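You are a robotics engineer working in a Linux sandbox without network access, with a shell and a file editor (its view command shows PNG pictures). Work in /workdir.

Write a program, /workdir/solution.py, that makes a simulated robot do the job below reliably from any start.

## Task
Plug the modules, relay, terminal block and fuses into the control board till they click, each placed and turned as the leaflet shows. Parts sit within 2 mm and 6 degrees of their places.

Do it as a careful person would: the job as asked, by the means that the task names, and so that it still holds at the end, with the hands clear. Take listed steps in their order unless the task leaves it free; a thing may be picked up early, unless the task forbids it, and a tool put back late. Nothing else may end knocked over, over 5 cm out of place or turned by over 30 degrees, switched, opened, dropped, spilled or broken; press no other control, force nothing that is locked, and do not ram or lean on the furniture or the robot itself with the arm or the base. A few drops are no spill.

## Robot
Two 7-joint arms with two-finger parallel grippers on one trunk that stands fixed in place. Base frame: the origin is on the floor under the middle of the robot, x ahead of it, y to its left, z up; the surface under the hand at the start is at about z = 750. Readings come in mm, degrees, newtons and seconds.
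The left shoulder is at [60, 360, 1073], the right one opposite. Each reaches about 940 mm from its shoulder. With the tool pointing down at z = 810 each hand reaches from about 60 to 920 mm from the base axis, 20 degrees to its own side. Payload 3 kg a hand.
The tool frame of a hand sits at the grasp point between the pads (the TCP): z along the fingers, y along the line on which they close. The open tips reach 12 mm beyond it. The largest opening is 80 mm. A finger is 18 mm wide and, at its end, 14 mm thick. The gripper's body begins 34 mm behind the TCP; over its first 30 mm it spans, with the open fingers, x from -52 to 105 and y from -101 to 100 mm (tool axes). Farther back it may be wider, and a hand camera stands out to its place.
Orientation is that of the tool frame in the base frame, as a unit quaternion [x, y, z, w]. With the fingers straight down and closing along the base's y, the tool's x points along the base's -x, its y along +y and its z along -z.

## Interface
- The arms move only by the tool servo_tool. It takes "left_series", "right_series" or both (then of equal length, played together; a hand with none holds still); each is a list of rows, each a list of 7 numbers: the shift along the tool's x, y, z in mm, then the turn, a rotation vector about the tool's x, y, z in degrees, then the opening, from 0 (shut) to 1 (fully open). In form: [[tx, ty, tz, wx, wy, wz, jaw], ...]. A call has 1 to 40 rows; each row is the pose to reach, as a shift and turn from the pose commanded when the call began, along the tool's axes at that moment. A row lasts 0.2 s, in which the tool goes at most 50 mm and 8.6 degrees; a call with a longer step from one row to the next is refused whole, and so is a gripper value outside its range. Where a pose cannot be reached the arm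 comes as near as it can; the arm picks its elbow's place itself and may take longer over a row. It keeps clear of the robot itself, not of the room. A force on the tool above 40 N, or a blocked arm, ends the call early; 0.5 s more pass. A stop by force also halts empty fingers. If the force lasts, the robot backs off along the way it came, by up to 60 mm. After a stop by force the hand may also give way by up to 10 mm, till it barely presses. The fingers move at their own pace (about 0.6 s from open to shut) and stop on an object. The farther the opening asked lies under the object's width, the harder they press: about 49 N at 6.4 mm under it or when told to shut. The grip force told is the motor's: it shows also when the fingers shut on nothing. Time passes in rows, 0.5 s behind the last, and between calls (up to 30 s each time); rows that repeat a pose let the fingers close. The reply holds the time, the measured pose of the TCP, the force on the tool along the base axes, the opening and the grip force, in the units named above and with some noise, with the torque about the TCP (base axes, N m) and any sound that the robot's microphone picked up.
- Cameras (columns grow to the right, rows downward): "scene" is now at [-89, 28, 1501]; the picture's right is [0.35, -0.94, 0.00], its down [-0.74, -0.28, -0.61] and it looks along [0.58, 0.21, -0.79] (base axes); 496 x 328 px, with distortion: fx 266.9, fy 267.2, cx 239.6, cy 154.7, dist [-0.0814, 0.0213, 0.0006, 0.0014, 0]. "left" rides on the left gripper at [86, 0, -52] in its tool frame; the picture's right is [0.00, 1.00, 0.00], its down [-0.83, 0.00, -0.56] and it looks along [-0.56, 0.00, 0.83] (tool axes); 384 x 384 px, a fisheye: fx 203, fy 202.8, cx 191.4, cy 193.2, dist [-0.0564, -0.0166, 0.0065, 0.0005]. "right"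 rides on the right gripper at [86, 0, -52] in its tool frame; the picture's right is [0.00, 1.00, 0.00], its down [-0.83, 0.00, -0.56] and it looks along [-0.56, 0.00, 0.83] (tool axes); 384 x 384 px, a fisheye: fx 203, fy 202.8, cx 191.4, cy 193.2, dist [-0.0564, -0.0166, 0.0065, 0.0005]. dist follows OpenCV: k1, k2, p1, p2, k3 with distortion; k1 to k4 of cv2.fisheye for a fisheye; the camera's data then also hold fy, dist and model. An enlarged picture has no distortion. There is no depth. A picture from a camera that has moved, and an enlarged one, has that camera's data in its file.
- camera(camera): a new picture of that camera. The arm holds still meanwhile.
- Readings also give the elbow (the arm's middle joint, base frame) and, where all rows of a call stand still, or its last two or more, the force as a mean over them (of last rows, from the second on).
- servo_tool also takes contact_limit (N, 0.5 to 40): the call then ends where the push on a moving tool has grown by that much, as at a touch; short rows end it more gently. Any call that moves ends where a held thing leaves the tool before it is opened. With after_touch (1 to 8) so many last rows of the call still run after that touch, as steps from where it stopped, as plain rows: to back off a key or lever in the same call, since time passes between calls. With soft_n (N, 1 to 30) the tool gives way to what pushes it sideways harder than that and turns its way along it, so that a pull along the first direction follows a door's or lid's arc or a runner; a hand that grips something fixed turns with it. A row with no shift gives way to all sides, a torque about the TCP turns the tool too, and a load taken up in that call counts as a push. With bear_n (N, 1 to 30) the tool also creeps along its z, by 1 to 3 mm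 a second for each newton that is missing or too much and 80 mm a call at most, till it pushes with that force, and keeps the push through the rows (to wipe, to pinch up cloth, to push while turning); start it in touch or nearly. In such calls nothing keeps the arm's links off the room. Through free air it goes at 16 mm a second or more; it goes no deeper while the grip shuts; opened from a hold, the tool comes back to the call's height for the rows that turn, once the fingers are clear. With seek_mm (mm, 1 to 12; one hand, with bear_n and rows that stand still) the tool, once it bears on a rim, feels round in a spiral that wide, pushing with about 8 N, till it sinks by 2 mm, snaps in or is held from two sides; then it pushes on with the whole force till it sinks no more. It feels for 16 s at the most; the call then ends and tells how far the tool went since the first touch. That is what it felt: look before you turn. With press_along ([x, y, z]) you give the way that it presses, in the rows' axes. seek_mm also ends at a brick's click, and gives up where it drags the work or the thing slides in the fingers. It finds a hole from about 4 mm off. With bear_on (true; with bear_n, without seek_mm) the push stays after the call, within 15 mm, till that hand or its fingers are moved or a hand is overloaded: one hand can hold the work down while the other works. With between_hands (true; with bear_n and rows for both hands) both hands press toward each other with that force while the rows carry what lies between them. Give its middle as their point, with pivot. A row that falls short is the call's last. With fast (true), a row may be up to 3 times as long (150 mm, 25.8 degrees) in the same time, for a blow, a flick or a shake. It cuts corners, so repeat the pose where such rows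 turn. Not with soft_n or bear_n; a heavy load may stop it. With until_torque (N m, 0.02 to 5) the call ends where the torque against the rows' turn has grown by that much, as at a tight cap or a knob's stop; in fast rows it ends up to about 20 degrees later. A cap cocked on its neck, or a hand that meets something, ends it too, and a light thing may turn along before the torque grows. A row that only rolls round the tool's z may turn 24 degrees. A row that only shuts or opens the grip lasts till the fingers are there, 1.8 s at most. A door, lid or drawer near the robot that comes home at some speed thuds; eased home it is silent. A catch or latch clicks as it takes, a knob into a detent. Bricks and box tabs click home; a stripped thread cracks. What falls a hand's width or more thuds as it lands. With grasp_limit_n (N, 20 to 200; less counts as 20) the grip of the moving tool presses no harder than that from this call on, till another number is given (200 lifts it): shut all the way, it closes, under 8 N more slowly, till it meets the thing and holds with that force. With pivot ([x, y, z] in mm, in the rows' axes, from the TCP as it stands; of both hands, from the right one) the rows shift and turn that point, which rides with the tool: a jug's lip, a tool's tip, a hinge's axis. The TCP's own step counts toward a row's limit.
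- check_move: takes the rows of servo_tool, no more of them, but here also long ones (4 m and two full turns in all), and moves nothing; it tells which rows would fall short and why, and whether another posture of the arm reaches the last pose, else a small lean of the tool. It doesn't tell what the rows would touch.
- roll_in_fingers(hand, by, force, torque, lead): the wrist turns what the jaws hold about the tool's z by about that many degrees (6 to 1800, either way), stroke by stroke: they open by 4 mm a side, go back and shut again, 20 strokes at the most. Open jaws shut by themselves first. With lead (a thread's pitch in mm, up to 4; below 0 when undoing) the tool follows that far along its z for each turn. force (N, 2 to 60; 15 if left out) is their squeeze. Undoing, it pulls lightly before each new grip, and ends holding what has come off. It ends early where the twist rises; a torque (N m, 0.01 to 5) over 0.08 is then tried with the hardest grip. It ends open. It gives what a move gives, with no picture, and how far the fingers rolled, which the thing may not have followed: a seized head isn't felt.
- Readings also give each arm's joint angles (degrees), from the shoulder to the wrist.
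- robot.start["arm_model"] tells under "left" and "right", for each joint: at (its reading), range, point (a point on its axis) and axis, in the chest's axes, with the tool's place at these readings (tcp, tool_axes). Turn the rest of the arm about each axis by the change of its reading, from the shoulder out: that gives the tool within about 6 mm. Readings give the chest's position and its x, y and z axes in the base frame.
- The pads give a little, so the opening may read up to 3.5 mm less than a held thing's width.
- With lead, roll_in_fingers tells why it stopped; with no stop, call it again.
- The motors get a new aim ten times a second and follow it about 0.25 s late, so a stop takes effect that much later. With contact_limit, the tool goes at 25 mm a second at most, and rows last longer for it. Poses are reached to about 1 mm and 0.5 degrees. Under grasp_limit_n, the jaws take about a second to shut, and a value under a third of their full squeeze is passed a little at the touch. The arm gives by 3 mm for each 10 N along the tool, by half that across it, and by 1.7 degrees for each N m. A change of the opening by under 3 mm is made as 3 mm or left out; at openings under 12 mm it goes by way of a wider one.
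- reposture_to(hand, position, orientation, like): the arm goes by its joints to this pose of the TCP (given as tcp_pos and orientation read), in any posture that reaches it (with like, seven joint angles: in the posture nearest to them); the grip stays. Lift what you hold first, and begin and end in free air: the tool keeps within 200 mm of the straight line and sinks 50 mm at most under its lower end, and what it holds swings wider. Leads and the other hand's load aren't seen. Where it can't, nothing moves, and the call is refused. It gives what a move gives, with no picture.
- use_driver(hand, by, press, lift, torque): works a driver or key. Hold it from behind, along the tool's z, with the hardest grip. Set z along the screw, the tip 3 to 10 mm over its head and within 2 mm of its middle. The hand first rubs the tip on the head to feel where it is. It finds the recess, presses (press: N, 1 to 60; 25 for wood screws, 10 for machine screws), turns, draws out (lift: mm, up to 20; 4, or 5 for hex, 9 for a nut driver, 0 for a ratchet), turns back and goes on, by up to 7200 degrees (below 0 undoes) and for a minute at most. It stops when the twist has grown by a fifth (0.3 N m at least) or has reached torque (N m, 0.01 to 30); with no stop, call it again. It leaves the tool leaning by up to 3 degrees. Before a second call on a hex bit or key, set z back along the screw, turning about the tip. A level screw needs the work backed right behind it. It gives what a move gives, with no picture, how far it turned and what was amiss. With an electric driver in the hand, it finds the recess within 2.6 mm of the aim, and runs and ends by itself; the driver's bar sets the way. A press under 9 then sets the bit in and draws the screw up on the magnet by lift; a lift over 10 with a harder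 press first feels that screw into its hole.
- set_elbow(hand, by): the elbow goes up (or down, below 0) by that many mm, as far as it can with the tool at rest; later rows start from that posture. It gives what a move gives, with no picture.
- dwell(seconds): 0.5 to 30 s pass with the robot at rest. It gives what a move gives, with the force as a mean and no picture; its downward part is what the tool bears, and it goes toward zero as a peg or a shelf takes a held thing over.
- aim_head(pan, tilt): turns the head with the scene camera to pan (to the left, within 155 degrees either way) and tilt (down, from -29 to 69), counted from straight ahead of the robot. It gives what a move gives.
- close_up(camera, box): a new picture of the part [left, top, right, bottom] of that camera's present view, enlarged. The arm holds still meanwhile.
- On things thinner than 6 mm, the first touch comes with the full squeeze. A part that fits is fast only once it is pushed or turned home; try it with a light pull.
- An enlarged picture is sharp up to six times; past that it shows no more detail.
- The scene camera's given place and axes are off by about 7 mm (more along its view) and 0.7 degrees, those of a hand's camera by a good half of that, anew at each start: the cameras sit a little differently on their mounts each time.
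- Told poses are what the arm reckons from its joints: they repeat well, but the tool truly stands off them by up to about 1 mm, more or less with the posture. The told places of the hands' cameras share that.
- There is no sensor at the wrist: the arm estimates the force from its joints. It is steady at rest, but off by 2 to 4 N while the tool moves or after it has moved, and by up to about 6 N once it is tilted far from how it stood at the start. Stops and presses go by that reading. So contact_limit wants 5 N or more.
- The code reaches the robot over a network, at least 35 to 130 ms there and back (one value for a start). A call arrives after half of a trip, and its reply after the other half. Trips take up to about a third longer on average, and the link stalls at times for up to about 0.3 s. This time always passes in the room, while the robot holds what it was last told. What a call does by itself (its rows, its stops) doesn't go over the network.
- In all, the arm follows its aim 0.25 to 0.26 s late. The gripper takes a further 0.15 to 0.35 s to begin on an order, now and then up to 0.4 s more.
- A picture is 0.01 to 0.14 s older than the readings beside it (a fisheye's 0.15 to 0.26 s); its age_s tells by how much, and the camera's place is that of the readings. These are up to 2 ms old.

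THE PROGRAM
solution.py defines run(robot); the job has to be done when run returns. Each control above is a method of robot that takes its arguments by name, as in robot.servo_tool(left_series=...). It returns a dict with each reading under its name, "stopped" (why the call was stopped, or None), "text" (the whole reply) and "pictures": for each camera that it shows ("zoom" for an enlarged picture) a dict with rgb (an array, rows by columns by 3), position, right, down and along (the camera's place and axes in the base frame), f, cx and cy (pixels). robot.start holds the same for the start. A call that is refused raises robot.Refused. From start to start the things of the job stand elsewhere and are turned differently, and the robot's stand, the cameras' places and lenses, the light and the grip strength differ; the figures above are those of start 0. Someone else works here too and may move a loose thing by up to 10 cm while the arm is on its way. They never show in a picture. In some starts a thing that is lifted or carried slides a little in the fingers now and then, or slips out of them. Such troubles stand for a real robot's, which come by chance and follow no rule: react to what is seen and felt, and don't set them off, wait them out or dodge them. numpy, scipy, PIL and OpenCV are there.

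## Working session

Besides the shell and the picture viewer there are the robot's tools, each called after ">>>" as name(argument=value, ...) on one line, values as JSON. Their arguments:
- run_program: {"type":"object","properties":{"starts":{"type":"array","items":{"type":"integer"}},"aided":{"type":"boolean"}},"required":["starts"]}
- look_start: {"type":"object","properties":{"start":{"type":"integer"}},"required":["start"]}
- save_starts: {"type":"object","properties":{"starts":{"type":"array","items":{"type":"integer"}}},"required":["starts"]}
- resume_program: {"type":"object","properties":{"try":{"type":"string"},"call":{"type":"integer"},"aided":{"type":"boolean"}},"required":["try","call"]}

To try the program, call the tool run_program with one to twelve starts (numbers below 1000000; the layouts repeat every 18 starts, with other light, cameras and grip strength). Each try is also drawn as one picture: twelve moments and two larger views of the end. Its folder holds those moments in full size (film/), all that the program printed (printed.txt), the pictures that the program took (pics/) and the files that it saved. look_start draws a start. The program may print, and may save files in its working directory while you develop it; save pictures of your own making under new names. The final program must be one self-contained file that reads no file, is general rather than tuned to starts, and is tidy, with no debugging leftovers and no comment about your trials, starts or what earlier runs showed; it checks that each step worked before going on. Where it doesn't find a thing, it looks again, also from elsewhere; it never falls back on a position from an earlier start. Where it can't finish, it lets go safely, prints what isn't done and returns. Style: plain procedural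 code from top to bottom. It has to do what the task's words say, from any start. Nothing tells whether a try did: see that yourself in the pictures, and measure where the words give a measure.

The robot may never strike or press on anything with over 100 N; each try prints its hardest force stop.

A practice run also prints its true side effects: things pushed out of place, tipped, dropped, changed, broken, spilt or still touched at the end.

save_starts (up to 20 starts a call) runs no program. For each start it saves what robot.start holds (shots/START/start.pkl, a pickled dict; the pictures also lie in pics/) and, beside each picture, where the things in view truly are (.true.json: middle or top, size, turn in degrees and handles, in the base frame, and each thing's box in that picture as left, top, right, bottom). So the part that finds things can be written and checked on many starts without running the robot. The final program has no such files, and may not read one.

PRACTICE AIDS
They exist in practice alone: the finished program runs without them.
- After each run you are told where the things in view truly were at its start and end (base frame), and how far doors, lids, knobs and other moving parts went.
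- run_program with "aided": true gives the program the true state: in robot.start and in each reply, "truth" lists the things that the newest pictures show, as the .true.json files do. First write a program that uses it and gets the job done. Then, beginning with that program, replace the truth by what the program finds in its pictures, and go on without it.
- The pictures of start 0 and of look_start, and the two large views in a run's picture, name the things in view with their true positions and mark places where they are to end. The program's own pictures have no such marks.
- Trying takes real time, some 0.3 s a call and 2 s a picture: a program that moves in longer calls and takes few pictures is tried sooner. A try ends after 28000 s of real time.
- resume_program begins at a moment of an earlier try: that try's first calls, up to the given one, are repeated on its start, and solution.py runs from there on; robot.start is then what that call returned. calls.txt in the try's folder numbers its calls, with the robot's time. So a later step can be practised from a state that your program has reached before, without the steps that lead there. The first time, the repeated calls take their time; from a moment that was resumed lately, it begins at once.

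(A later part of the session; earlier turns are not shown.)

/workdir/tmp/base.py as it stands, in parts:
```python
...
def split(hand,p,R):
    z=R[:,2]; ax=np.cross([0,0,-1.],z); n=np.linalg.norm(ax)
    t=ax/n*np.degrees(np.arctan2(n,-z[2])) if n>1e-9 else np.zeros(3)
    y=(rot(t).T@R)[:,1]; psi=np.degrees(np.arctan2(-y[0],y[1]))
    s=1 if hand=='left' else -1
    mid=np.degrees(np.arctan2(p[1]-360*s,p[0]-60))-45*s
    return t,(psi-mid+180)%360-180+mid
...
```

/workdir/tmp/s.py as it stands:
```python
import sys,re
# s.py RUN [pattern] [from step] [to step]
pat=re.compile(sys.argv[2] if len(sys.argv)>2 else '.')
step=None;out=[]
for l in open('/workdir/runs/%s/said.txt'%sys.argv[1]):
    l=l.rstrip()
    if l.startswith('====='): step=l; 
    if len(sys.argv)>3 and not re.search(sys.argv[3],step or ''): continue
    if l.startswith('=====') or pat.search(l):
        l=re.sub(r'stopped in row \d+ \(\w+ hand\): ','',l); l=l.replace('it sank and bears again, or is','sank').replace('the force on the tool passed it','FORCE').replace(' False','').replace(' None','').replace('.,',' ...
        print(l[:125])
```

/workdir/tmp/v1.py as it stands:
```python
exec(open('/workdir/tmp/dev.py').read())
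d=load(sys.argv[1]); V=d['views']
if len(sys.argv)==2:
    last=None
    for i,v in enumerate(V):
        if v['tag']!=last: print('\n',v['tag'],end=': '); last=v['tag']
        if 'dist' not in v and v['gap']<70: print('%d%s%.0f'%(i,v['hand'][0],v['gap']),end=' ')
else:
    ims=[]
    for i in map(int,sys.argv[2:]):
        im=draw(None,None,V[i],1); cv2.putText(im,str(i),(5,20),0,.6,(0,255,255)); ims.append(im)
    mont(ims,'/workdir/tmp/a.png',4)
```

```bash
cd /workdir; python3 tmp/s.py 025_start14 'seek|held|board|locate|touch|NOT|LOST|turned|gap' 'blue fuse' | sed -n 6,50p | cut -c1-100; python3 tmp/v1.py runs/025_start14 | grep -i 'blue fuse'
```

```text
locate [-2.7,-5.3,-4.6,-0.3,2.5,-32.6] m1.1 a0.59 low -3.2 tilt 86
locate [0.5,0.8,1.4,-1.1,-1.1,1.1] m2.2 a0.67 low -1.6 tilt 87
locate [0.7,0.3,0.9,-0.1,0.1,0.1] m1.9 a0.64 low -0.6 tilt 87
gap 17.5 18.5
locate [-0.1,0.1,-1.3,4.4,130,124] m2.1 a0.63 low 69.0 tilt 48
locate [0.1,0.5,0.1,-0.3,-0.4,0.1] m2.1 a0.79 low 69.2 tilt 48
gap 4.2 5.2
turned
held [-0.2,0.3,-0.4,-0.2,1.8,0.3] a0.55 0
board [-0.2,-0.3,0.6,0,0.1,-0] 0.95
seek [-0.1,0.6,5,-0.9,0.2,0.2]  sank [0.0, 0.5, -0.6]
held [0.1,0,0.1,-0.7,0.6,-0.1] a0.57 0
locate [-0.5,4.4,3.9,38.8,3.4,1.5] m2.3 a0.62 low 20.5 tilt 39
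NOT SEATED
===== blue fuse 996
locate [0,-0.7,-0.6,0.3,-0.7,-1] m2.4 a0.67 low 20.0 tilt 39
locate [0.7,-1.7,4.6,-2,128.7,-125.1] m2.1 a0.57 low 24.4 tilt 52
gap 4.5 5.4
===== blue fuse 1023
locate [7.7,6.2,9.1,20.8,28.6,115.1] m1.2 a0.21 low 11.7 tilt 82
locate [7.6,-3,-11.7,-88.4,49.1,47.4] m1.2 a0.28 low -3.6 tilt 177
locate [-7,-2.4,-7.8,-1.3,-89.9,-1.9] m2.5 a0.80 low -0.7 tilt 87
locate [-0.7,0.3,-0.2,0.2,-0.2,0.1] m2.4 a0.77 low -0.8 tilt 87
gap 18.3 19.2
===== blue fuse 1073
locate [0.4,-0.2,0,-0.3,0.5,0.8] m2.5 a0.77 low -0.9 tilt 87
locate [-0.3,0.1,0.5,0.3,-0.3,0.3] m2.4 a0.78 low -0.4 tilt 87
gap 17.4 18.5
locate [-0.2,-0.6,0.2,0.4,1.5,-2] m2.2 a0.77 low 70.0 tilt 44
locate [0,0.3,-0.1,0.3,0.1,0.2] m2.2 a0.81 low 69.8 tilt 44
gap 4.5 5.2
turned
held [0.5,0.2,1.3,-0.1,2.4,0.2] a0.59 0
board [-0.2,-0.7,0.7,-0.1,0.1,-0] 0.99
seek [-0.1,1.4,2.4,-1.6,-1,0.5]  sank [-0.4, 2.3, -3.5]
held [-0.5,-0.1,-0.8,0.3,-1.4,-0.1] a0.52 0
locate [-0.3,-0.1,1.8,-5.3,-0.4,0.2] m2.2 a0.74 low 20.8 tilt 5
touch 4.4
locate [0.7,-0.5,1.3,1.7,2.5,-0] m2.2 a0.62 low 22.3 tilt 4
touch 4.2
locate [-0.4,-0.7,-1.3,5.2,11.2,179.5] m2.2 a0.67 low 21.0 tilt 4
touch 3.8
locate [0.4,0.2,-0.1,0.1,0.9,-0.1] m2.1 a0.63 low 20.9 tilt 4
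NOT SEATED
===== blue fuse 1189
 8 blue fuse: 154l33 155l33 156r29 157r29 158r29 159l15 160l15 161l4 162l4 163l4 164l12 165l16 166l16 167r14 168r14 169r30 170r30 171r27 172r27 173l16 174l16 175l4 176l4 177l4 178l12 179l0 180l0 181l0 182l15 183l15 184l15 185l15 186l0 187l0 188l0 191l12 192l12 193l12 194l12 195l12 196l12 197l12 198l12 199l12 200l12 201l12 202l12 203l15 204l15 205l15 206l15 207l0 
```

```bash
cd /workdir; python3 tmp/v1.py runs/025_start14 162 163 164 176 177 178 179 181
```

```text
(no output)
```

View /workdir/tmp/a.png

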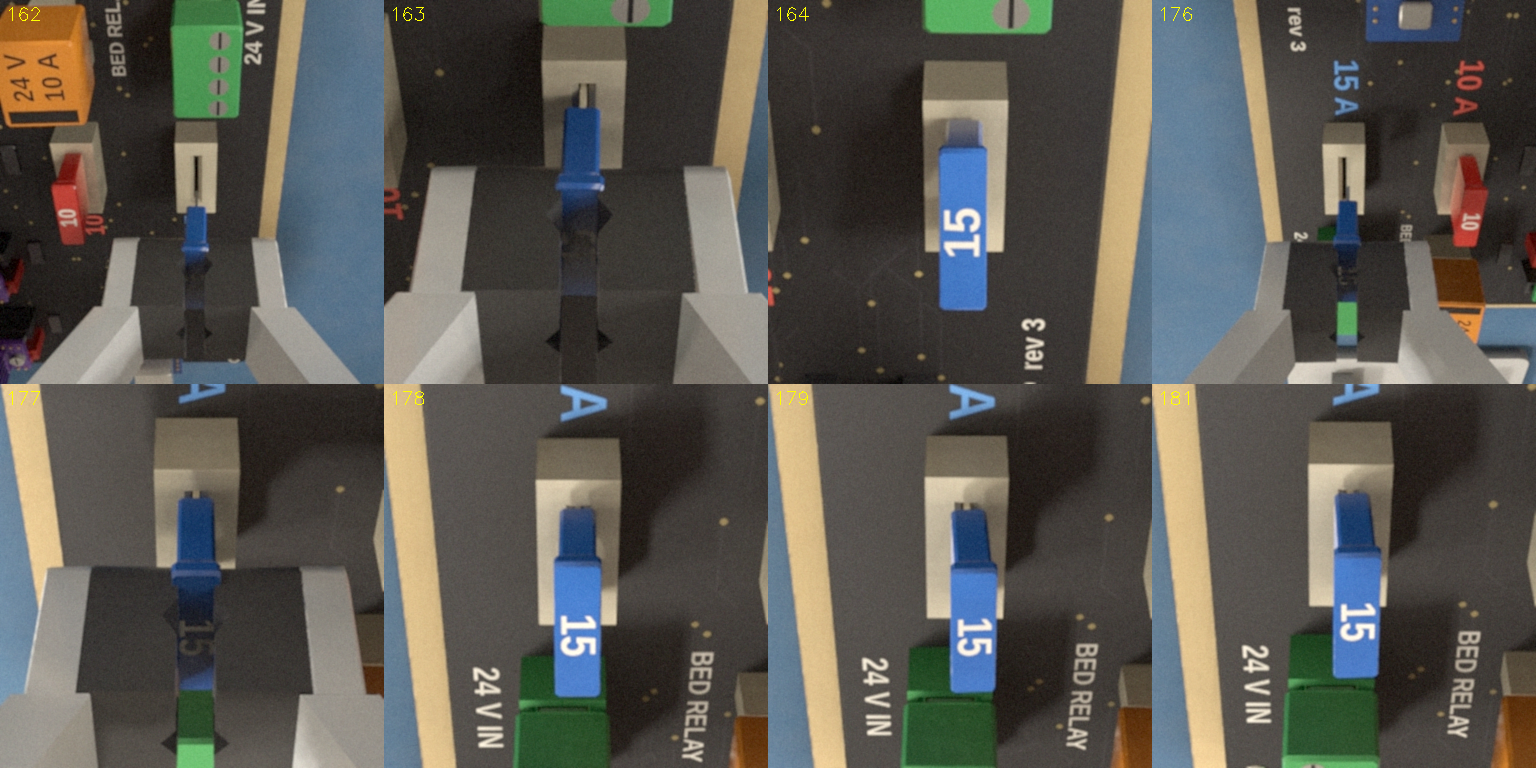

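```bash
cd /workdir; cat > tmp/h5.py <<'P'
import sys,re,numpy as np
np.set_printoptions(precision=1,suppress=True)
for r in sys.argv[1:]:
    name='';rows=[]
    for l in open('/workdir/runs/%s/said.txt'%r):
        w=l.split()
        if l.startswith('====='): name=w[1][:2]+w[2][0]
        v=lambda k:np.array(eval(w[k]))
        if l.startswith('offered off'): rows.append([name,v(2)])
        if l.startswith('held') and rows and len(rows[-1])==2: rows[-1].append(v(1))
        if l.startswith('seek') and rows and len(rows[-1])==3: rows[-1].append(v(1)); rows[-1].append('True' in l)
    D=np.array([x[1] for x in rows if x[0] in('pud','grd')])
    print(r,'drivers x',D[:,0],'rot',D[:,3:].mean(0),'others x',[x[1][0] for x in rows if x[0][:2] in('re','te') and x[0]!='ref'])
    for x in rows:
        if x[0] in('ref','blf') and len(x)>4: print('   ',x[0],'off',x[1],'held',x[2],'seek',x[3][:3],x[4])
P
python3 tmp/h5.py 025_start{10,15,14,2,3,5} 024_start{4,7} | sed 's/np.float64//g; s/\. / /g; s/  */ /g'; python3 tmp/v1.py runs/025_start14 173 174 175 171
```

```text
025_start10 drivers x [-0.5 0.7 0.4 -0.1] rot [-0.5 0.4 0.2] others x [(-0.5), (-0.6)]
 ref off [-1.1 -1.7 -0.8 0.7 2 -1.8] held [-0.3 -0.1 0.3 0 -0.8 -0.2] seek [ 1.4 -1.5 0.4] True
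 blf off [-1.3 -1.7 -0.6 0.7 1.8 -1 ] held [-2.6 -0.2 1.8 0 -1.7 -0.2] seek [0.7 1.3 0.7] False
025_start15 drivers x [ 0.1 -0.1 0.4 0.2] rot [-0.1 0.1 0.3] others x [(0.2), (0.5)]
 ref off [-0.6 -0.9 -0 0.5 1.7 -1.4] held [-0.2 -0.4 0.2 1.5 1.9 -0.3] seek [ 0.1 -0.7 0.5] True
 blf off [-1.3 -1 -0.9 0 1.6 -1 ] held [-2.9 -0.1 1.6 -0.1 -1.8 -0.2] seek [-0.2 2.5 -1.2] True
025_start14 drivers x [-0.3 0.7 0.4 -0.3] rot [-1.1 -0 -0.5] others x [(0.4), (0.5)]
 ref off [ 0.2 -0.6 0.7 3.6 125.9 127.9] held [-0.2 0.4 -0.2 -0.7 2 0.4] seek [-0.9 0.2 4.3] False
 blf off [ 0 0.5 -1.2 3.8 130.1 123.5] held [-0.2 0.3 -0.4 -0.2 1.8 0.3] seek [-0.1 0.6 5 ] False
 blf off [-0.2 -0.3 0.1 0.7 1.7 -1.8] held [ 0.5 0.2 1.3 -0.1 2.4 0.2] seek [-0.1 1.4 2.4] False
025_start2 drivers x [0.2 0.9 0.3 0.4] rot [-0.2 -0.3 0.6] others x [(0.5), (0.6)]
 ref off [-0 -1.1 0.5 1.1 1.9 -2.1] held [-0 -0.3 0.1 1.1 1.8 -0.1] seek [ 1.5 -0 4.6] False
025_start3 drivers x [-0 0.1 0.4 1 ] rot [-0.3 0.4 0.2] others x [(1.2), (-0.7)]
 ref off [-0.6 -0.6 -1.1 0.1 1.2 -1.3] held [ 0.6 -0.1 0.2 0.1 2.8 -0.1] seek [-0.1 -1.8 0.9] True
 blf off [ 0.2 -1 0.7 -0.2 1.2 -1.3] held [ 1.6 -0 -1.1 -0.4 -4.1 -0.1] seek [ 0.1 -1.7 2 ] True
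025_start5 drivers x [-0 0.3 0.1 -0.1] rot [-0.9 0.2 -0.3] others x [(0.2), (0.6)]
 ref off [-3.5 1.7 1.9 0.5 3.3 -3.7] held [-2.9 -0.4 2.4 1.4 -1.2 -0.1] seek [ 0.2 -3.8 2 ] False
 ref off [-0.9 -0.2 -0.2 0.2 1.8 -2.4] held [-0.5 0.2 0.3 -1.1 1.3 -0 ] seek [ 0.4 -0.9 1.7] True
 blf off [-0.7 -0.7 0.9 0.4 2.8 -2.1] held [-0.1 0 0 -0.3 0.1 -0 ] seek [ 1.1 -1.2 1.4] True
024_start4 drivers x [-0.4 -0.8 -1 -0.3] rot [-1.4 0.1 -0.2] others x [(-0.0), (0.5)]
 ref off [-1.2 -1 -0.6 0.4 1.8 -1.6] held [ 0.1 -0.3 -0 1.4 -0.9 -0.1] seek [ 0 -1.1 1 ] True
 blf off [-0.9 -0 -1.3 -2.4 1.5 -1.3] held [ 0.2 -0.2 -0.1 1.1 2.1 -0.1] seek [-0.1 -0.4 3.8] False
024_start7 drivers x [0.9 0.9 0.4] rot [-0.8 0.2 -0.3] others x [(0.8), (1.4)]
 ref off [-0.2 -0.7 0.2 0.6 1.1 -1.3] held [ 0.4 -0.1 -0.9 0.8 -0.7 0 ] seek [-0.3 -0.6 0.9] True
 blf off [-0.1 -0.6 0.2 0.7 1.5 -1.7] held [-0.3 -0.3 -0.1 1.7 -1.1 -0.2] seek [ 0.5 -0.3 -0 ] True
```

View /workdir/tmp/a.png

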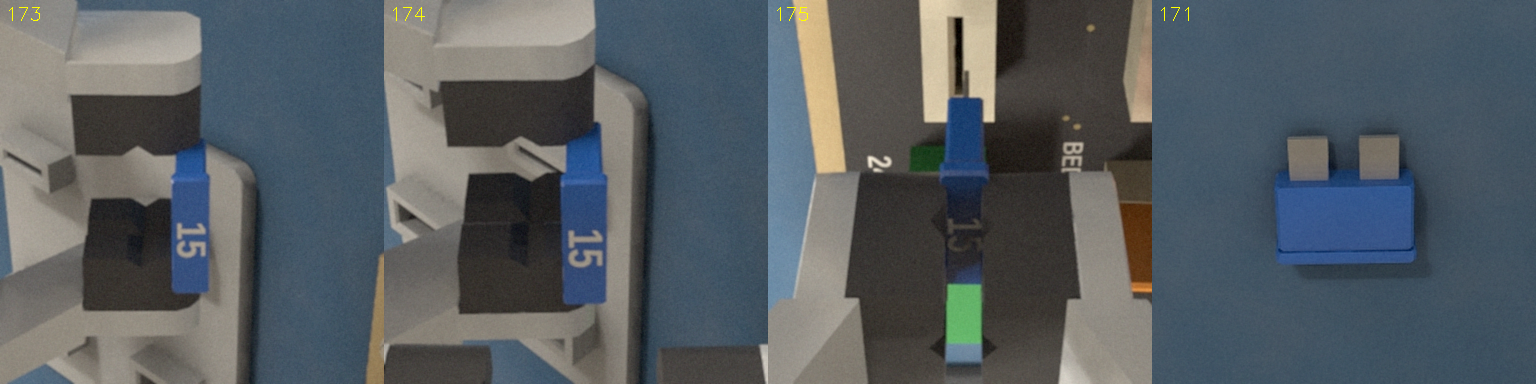

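```bash
cd /workdir; wc -l src/*.py; ls runs | tail -20
```

```text
   54 src/10_head.py
  140 src/20_models.py
  217 src/30_vision.py
  109 src/35_search.py
  112 src/40_robot.py
   39 src/42_arm.py
  178 src/43_space.py
   47 src/45_calib.py
   90 src/50_room.py
  142 src/55_survey.py
  237 src/60_grips.py
  357 src/70_work.py
   34 src/90_run.py
 1756 total
022_start1
022_start11
022_start12
022_start7
023_start1
023_start11
023_start12
023_start7
024_start10
024_start14
024_start15
024_start2
024_start4
024_start7
025_start10
025_start14
025_start15
025_start2
025_start3
025_start5
```

```bash
cd /workdir; cat src/70_work.py
```

```text
def say(*words):
    pass


def view_part(hand, part):
    """An enlarged view of the part, with the things round it marked as known."""
    near = [other for other in site['loose'] + site['plugged']
            if other is not part and np.linalg.norm(middle_of(other) - middle_of(part)) < 90]
    return dressed(look(hand, middle_of(part), part['model']['radius'] + 10), fixtures() + bodies(near))


def locate(hand, part):
    """Takes a close look at the part and sets its pose by that; tells whether it is there at all."""
    model, view = part['model'], view_part(hand, part)
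    found, _, mean = best_pose(model, middle_of(part), [view], [part['pose']])
    patches = [patch_of(view, *grid_round(view, middle_of(part), model['radius'] + 10, 150))]
    starts = [part['pose'], found]
    fits = [tracked(model, start, view) for start in starts + [twins(model, start)[2] for start in starts]]
    worth = [evidence(model, pose, patches)[1] + 3 * agreement(model, pose, view) for pose in fits]
    pose = fits[np.argmax(np.array(worth) + (0.05, 0, 0, 0))]
    say('locate', apart(pose, part['pose']), 'm%.1f a%.2f' % (mean, agreement(model, pose, view)), 'low %.1f tilt %.0f' % (heights(dict(part, pose=pose)).min() - site['mat'][2, 3], np.degrees(np.arccos(pose[2, 2]))))
    if mean > CREDIBLE:
        part.update(pose=pose, view=view)
    return mean > CREDIBLE


def reads_upright(part):
    """Whether the rating printed on a fuse, a thin 1 and then a fuller digit, runs along the part's x axis."""
    xs = np.linspace(-5, 5, 51)
    top = floor_grid(part['pose'] @ frame(shift=bounds(part['model'])[1] * EZ), xs, np.linspace(-1.4, 1.4, 9))
    white = sample(part['view'], project(part['view'], top)).min(2)
    ink = (white > (white.min() + white.max()) / 2).mean(0)
    inked = xs[ink >= 0.2 * ink.max()]
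    return ink @ (xs - (inked.min() + inked.max()) / 2) > 0


def holding(plan):
    """Whether the fingers stand as far apart as the plan's grip should make them."""
    width = gap(plan['hand'])
    return max(1.5, 0 if plan['use'] == 'move' else plan['width'] - 4) < width < plan['width'] + 2


def gripped(part, plan):
    """The part's pose in the frame of the tool, whose pads have squared and centred it."""
    planned = inverse(plan['at'])
    return nudged(planned, apart(inverse(tool(plan['hand'])) @ part['pose'], planned) * (1, 0, 1, 0, 1, 0))


def back_off(hand, mm):
    glide(hand, backed(tool(hand), mm))


def feel_to(hand, pose, creep=0):
    """Goes to the pose or to a touch, creeping over the last so many mm. It tries twice, as the felt force may jump
    in free air."""
    way = tool(hand)[:3, 3] - pose[:3, 3]
    if 0 < creep < np.linalg.norm(way) - 2:
        glide(hand, frame(shift=creep * unit(way)) @ pose, contact_limit=9)
    return any(glide(hand, pose, 1.6 if creep else 35, contact_limit=limit) for limit in (7, 8))


def clear_away(hand):
    """Parks the hand, first drawing it back if it is down among things."""
    for _ in range(3):
        if park(hand):
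            return True
        glide(hand, raised(backed(tool(hand), 25), 15), contact_limit=15)
    return False


def approach(part, planner, alone=True):
    """Brings a hand close to the part, looking and planning anew on the way; gives the plan, or None."""
    plan = planner(part)
    for _ in range(4):
        if plan is None:
            say('no plan')
            return None
        hand = plan['hand']
        say('plan', hand, plan['use'], lean_and_heading(hand, plan['pose']), round(plan.get('width', 0), 1), carry(inverse(site['mat']), middle_of(part)))
        if (alone and not clear_away(OTHER[hand])) or not travel(hand, plan['posture']):
            say('no way')
            site['spurned'] += [plan['pose']] * alone
            clear_away(hand)
            return None
        set_jaw(hand, plan['opening'])
        if not locate(hand, part):
            return None
        plan = planner(part, plan) or planner(part)
        if plan is None or plan['hand'] != hand or not close(backed(plan['pose'], HOVER), tool(hand), 20, 18):
            continue
        hands[hand]['jaw'] = plan['opening']
        feel_to(hand, backed(plan['pose'], NEAR))
        found = locate(hand, part)
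        plan = planner(part, plan) if found else None
        if plan is not None and close(backed(plan['pose'], NEAR), tool(hand), 10, 12):
            return plan
        back_off(hand, HOVER - NEAR)
        plan = planner(part) if found else None
    return None


def close_on(part, plan):
    """Slides the open fingers round the part, down to the floor if it is low, and shuts them. Draws back and tells
    so if they do not hold it."""
    hand, pose = plan['hand'], plan['pose']
    low = plan['use'] != 'plug' and tip_height(pose, plan['opening']) < heights(part).min() + 1
    if abs(hands[hand]['jaw'] - plan['opening']) > 1.5:
        set_jaw(hand, plan['opening'])
    glide(hand, backed(pose, 20), contact_limit=12)
    feel_to(hand, backed(pose, -2.5 * low), 7 * low)
    say('down', apart(tool(hand), pose), 'low' * bool(low), live['now']['stopped'] and 'stop')
    if close(tool(hand), pose, 4, 3):
        set_jaw(hand, 0, grasp_limit_n=GENTLE)
        say('gap', gap(hand), round(plan['width'], 1))
        if holding(plan):
            return True
        set_jaw(hand, plan['opening'])
    back_off(hand, 50)
    return False


def set_down(hand, part, held):
    """Lays the part, turned as its pose has it, on a free place of the mat and lets go; tells whether it got there."""
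    plan = plan_setting_down(hand, part, held) if gap(hand) > 1.5 else None
    if plan is not None and travel(hand, plan[0]):
        glide(hand, raised(plan[1], 14))
    if gap(hand) > 1.5:
        feel_to(hand, raised(tool(hand), site['mat'][2, 3] - 4 - heights(dict(part, pose=tool(hand) @ held)).min()), 9)
    carried = gap(hand) > 1.5
    if carried:
        site['loose'].append(dict(part, pose=tool(hand) @ held))
    say('set down' if carried else 'LOST', carry(inverse(site['mat']), tool(hand)[:3, 3]), gap(hand), plan is None and 'unplanned')
    set_jaw(hand, gap(hand) + 12)
    back_off(hand, 50)
    return carried


def hand_over(part, held):
    """Passes the part from the right hand to the left; gives the left's plan and the part's pose in it, or None."""
    if not travel('right', plan_offering(part, held)):
        say('not offered')
        return None
    offered = tool('right') @ held
    grips, part = top_grips(part, standing()), dict(part, pose=offered)

    def planner(part, like=None):
        # The two arms' reckonings differ a little, so the giver is taken to stand where the part is seen.
        giver = frame(shift=np.clip(apart(part['pose'], offered)[:3], -3, 3)) @ tool('right')
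        return plan_taking(part, grips, (*links_at('right', joints('right'))[:2], giver), like)

    for _ in range(2):
        plan = approach(part, planner, alone=False) if gap('right') > 1.5 else None
        if plan is not None and close_on(part, plan):
            say('offered off', apart(part['pose'], offered))
            held = gripped(part, plan)
            set_jaw('right', gap('right') + 12)
            back_off('right', 60)
            clear_away('right')
            if 'fuse' in part['name'] and not reads_upright(part):
                turned = held @ frame((0, 0, 180))
                say('turned')
                held = held if plugging(seat_for(part), inverse(turned), plan['width'], standing()) is None else turned
            return plan, held
    clear_away('left')
    return None


def in_hand(part, held):
    """Where the left hand's camera shows the part to be between the pads, in which it may have slid, or None."""
    model = part['model']
    view = look('left', carry(tool('left') @ held, model['middle']), model['radius'] + 8)
    axes = np.kron(np.eye(2), view['tool'][:3, :3])
    doubt = axes @ np.diag([2, 0.5, 2, 2, 4, 1.5]) ** 2 @ axes.T
    slides = [(0, 0), (4, 0), (-4, 0), (0, 4), (0, -4)]
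    fits = [tracked(model, view['tool'] @ frame(shift=(x, 0, z)) @ held, view, doubt) for x, z in slides]
    agreed = np.array([agreement(model, pose, view) for pose in fits])
    best = np.argmax(agreed + (0.04, 0, 0, 0, 0))
    say('held', apart(inverse(view['tool']) @ fits[best], held), 'a%.2f' % agreed[best], best)
    return inverse(view['tool']) @ fits[best] if agreed[best] > 0.25 else None


def pin_length(part):
    return -bounds(part['model'])[0][2]


def entered(part, pose, seat, slack=0):
    """Whether the part in that pose has its pins in the right holes. A fuse fits both ways round, and has no wrong
    holes beside the right ones."""
    fuse = 'fuse' in part['name']
    off = apart(pose @ frame((0, 0, 180 * (fuse and pose[:3, 0] @ seat[:3, 0] < 0))), seat)
    return (np.linalg.norm(off[:2]) < (3 if fuse else 1.6) + slack and off[2] < pin_length(part) + 0.7 + slack
            and np.linalg.norm(off[3:]) < 7 + slack)


def seat_seen(part, pose, seat):
    """Where the left hand's camera shows the part's seat to be, past the part in that pose."""
    socket = inverse(site['board']) @ seat_for(part)
    view = dressed(look('left', seat[:3, 3], 45), bodies(site['plugged']) + [(part['model'], pose)])
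    board, agreed = fit_fixture(BOARD, seat @ inverse(socket), [view], 3)
    say('board', apart(board @ socket, seat), round(agreed, 2))
    return board @ socket if agreed > 0.6 else seat


def insert(part, held, plan):
    """Brings the held part over its socket, aims by eye, feels its pins into the holes and pushes. Gives the seat as
    seen from there once the part is in, or None."""
    seat = seat_for(part)
    if not travel('left', plugging(seat, inverse(held), plan['width'], widened(standing(), -1.2))):
        say('no way to socket')
        return None
    for offset in ((0, 0), (0, 0), (1.2, 0), (-1.2, 0)):
        glide('left', raised(seat, pin_length(part) + 12) @ inverse(held))
        set_jaw('left', 0, grasp_limit_n=FIRM)
        held = in_hand(part, held) if holding(plan) else None
        if held is None or plugging(seat, inverse(held), plan['width'], widened(standing(), -2)) is None:
            say('badly held')
            break
        seat = seat_seen(part, tool('left') @ held, seat)
        for height in (5, 1.5):
            glide('left', raised(seat, pin_length(part) + height) @ inverse(held) @ frame(shift=(*offset, 0)))
        live['clicked'] = False
        sank = 'sank' in (act('servo_tool', left_series=[[0.0] * 7] * 3, bear_n=PUSH, seek_mm=3)['stopped'] or '')
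        say('seek', apart(tool('left') @ held, seat), live['clicked'], (live['now']['stopped'] or '')[29:60], live['now'].get('the left tool went since the first touch'))
        pushed = None if live['clicked'] or not holding(plan) else in_hand(part, held)
        if live['clicked'] or (sank and pushed is not None and entered(part, tool('left') @ pushed, seat)):
            return seat
        held = held if pushed is None else pushed
        glide('left', raised(tool('left'), 12))
    set_jaw('left', 0, grasp_limit_n=GENTLE)
    glide('left', raised(tool('left'), 30))
    return None


def press_home(part, seat, stroke):
    """Presses on the top of a part that stands in its socket with the shut fingertips, giving way sideways, and ends
    with a firm stroke of so many mm. Tells whether it clicked, or lay so low that it was home already."""
    over, model = tool('left'), part['model']
    top = model['high'][np.abs(model['low'] + model['high'])[:, 0] < 20, 2].max()
    set_jaw('left', 0)
    live['clicked'], free, gone = False, np.array(live['now']['left_wrist_force']), np.array([0, 0, -2.0])
    feel_to('left', posed(over[:3, :3].T, carry(seat, (2, 0, top + 11))), 9)
    low = carry(inverse(seat) @ tool('left'), 12 * EZ)[2] < top + 0.8
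    say('touch', round(carry(inverse(seat) @ tool('left'), 12 * EZ)[2] - top, 1))
    for _ in range(12):
        force = np.array(live['now']['left_wrist_force'])
        last = np.linalg.norm(force) > 30
        shift = unit(gone) * stroke * (not low) if last else np.r_[0.13 * (force - free)[:2], -2.6]
        gone += shift
        rows = [[*map(float, share * shift @ over[:3, :3]), 0, 0, 0, 0] for share in (0.5, 1, 1)]
        reply = act('servo_tool', left_series=rows)
        say('press', np.array(reply['left_wrist_force']) - free, live['clicked'], reply['stopped'] and 'stop')
        if last or live['clicked'] or reply['stopped']:
            break
    glide('left', over)
    return live['clicked'] or low


def make_fast(part, seat, home):
    """Looks whether the part under the left hand stands in its socket, presses it down unless it is known to be home,
    and notes it as plugged in; tells whether it is."""
    for stroke in (9, 12, 12, None):
        if not locate('left', part) or not entered(part, part['pose'], seat, 2.5 * home):
            break
        if home:
            site['plugged'].append(dict(part, pose=seat_for(part)))
            site['loose'] = [other for other in site['loose'] if other is not part]
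            return True
        home = stroke is not None and press_home(part, seat, stroke)
    say('NOT SEATED')
    return False


def plug_in(part, held, plan):
    """Plugs the held part in, lets go, and sees to it that it sits; tells whether the hand is rid of it."""
    seat = insert(part, held, plan)
    if seat is None:
        return False
    hands['left']['jaw'] = gap('left') + 8
    act('servo_tool', left_series=rows_for('left', [raised(tool('left'), -1)] * 4))
    glide('left', raised(tool('left'), 35))
    site['loose'].append(dict(part, pose=seat))
    make_fast(site['loose'][-1], seat, live['clicked'])
    glide('left', raised(tool('left'), 25))
    return True


def lift(plan):
    """Lifts what the fingers have shut on. Lets go of it and tells so if it is fixed."""
    hand, start = plan['hand'], tool(plan['hand'])
    glide(hand, backed(start, 12), contact_limit=30)
    fixed = close(tool(hand), start, 8, 8) and gap(hand) > 1.5
    if fixed:
        say('FIXED')
        set_jaw(hand, gap(hand) + 6)
    glide(hand, backed(start, 50))
    return not fixed


def advance(part, planner):
    """Takes the part one stage on: into its socket if it is gripped for that, else to a better place. Tells whether
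    its place is known afterwards."""
    plan = approach(part, planner)
    if plan is None:
        return False
    if plan['use'] == 'plug' and entered(part, part['pose'], seat_for(part), 3):
        if make_fast(part, seat_seen(part, part['pose'], seat_for(part)), False):
            back_off('left', 35)
            return True
    held = gripped(part, plan) if close_on(part, plan) else None
    if held is None or not lift(plan):
        site['spurned'].append(plan['pose'])
        return False
    site.update(loose=[other for other in site['loose'] if other is not part], spurned=[])
    taken = hand_over(part, held) if plan['use'] == 'give' and holding(plan) else None
    if taken:
        plan, held = taken
    if plan['use'] == 'plug':
        part = dict(part, pose=seat_for(part))
    return (plan['use'] == 'plug' and holding(plan) and plug_in(part, held, plan)) or set_down(plan['hand'], part, held)


def drag(part):
    """Draws a part that cannot be gripped where it lies into the open, under the shut fingertips. It has to
    be looked for again afterwards, so this tells that its place is not known."""
    plan = approach(part, plan_drag)
    if plan is not None:
        hand = plan['hand']
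        feel_to(hand, backed(plan['pose'], -5), 9)
        say('drag', apart(tool(hand), plan['pose']), plan['shift'])
        drawn = [frame(shift=share * plan['shift']) @ tool(hand) for share in np.linspace(0, 1, 12)]
        act('servo_tool', **{hand + '_series': rows_for(hand, drawn)}, bear_n=5)
        say('dragged', apart(tool(hand), plan['pose']), live['now']['stopped'])
        back_off(hand, 60)
    site['spurned'] = []
    return False


def move_on(part):
    """Brings a part out of a tight place, by gripping or else by dragging; tells whether its place is known then."""
    return advance(part, plan_move) if plan_move(part) else drag(part)


def work_on(name):
    """Does the next thing toward plugging in a part of that name; tells whether all places are still known."""
    parts = [part for part in site['loose'] if part['name'] == name]
    parts.sort(key=lambda part: np.linalg.norm(middle_of(part) - hands['right']['shoulder']))
    if not parts:
        say('not seen')
        return False
    for part in parts:
        if plan_pick(part):
            return advance(part, plan_pick)
    for other in site['loose']:
        if other is not parts[0] and np.linalg.norm(middle_of(other) - middle_of(parts[0])) < 50 and plan_move(other):
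            say('neighbour', other['name'])
            return advance(other, plan_move)
    return drag(parts[0])
```

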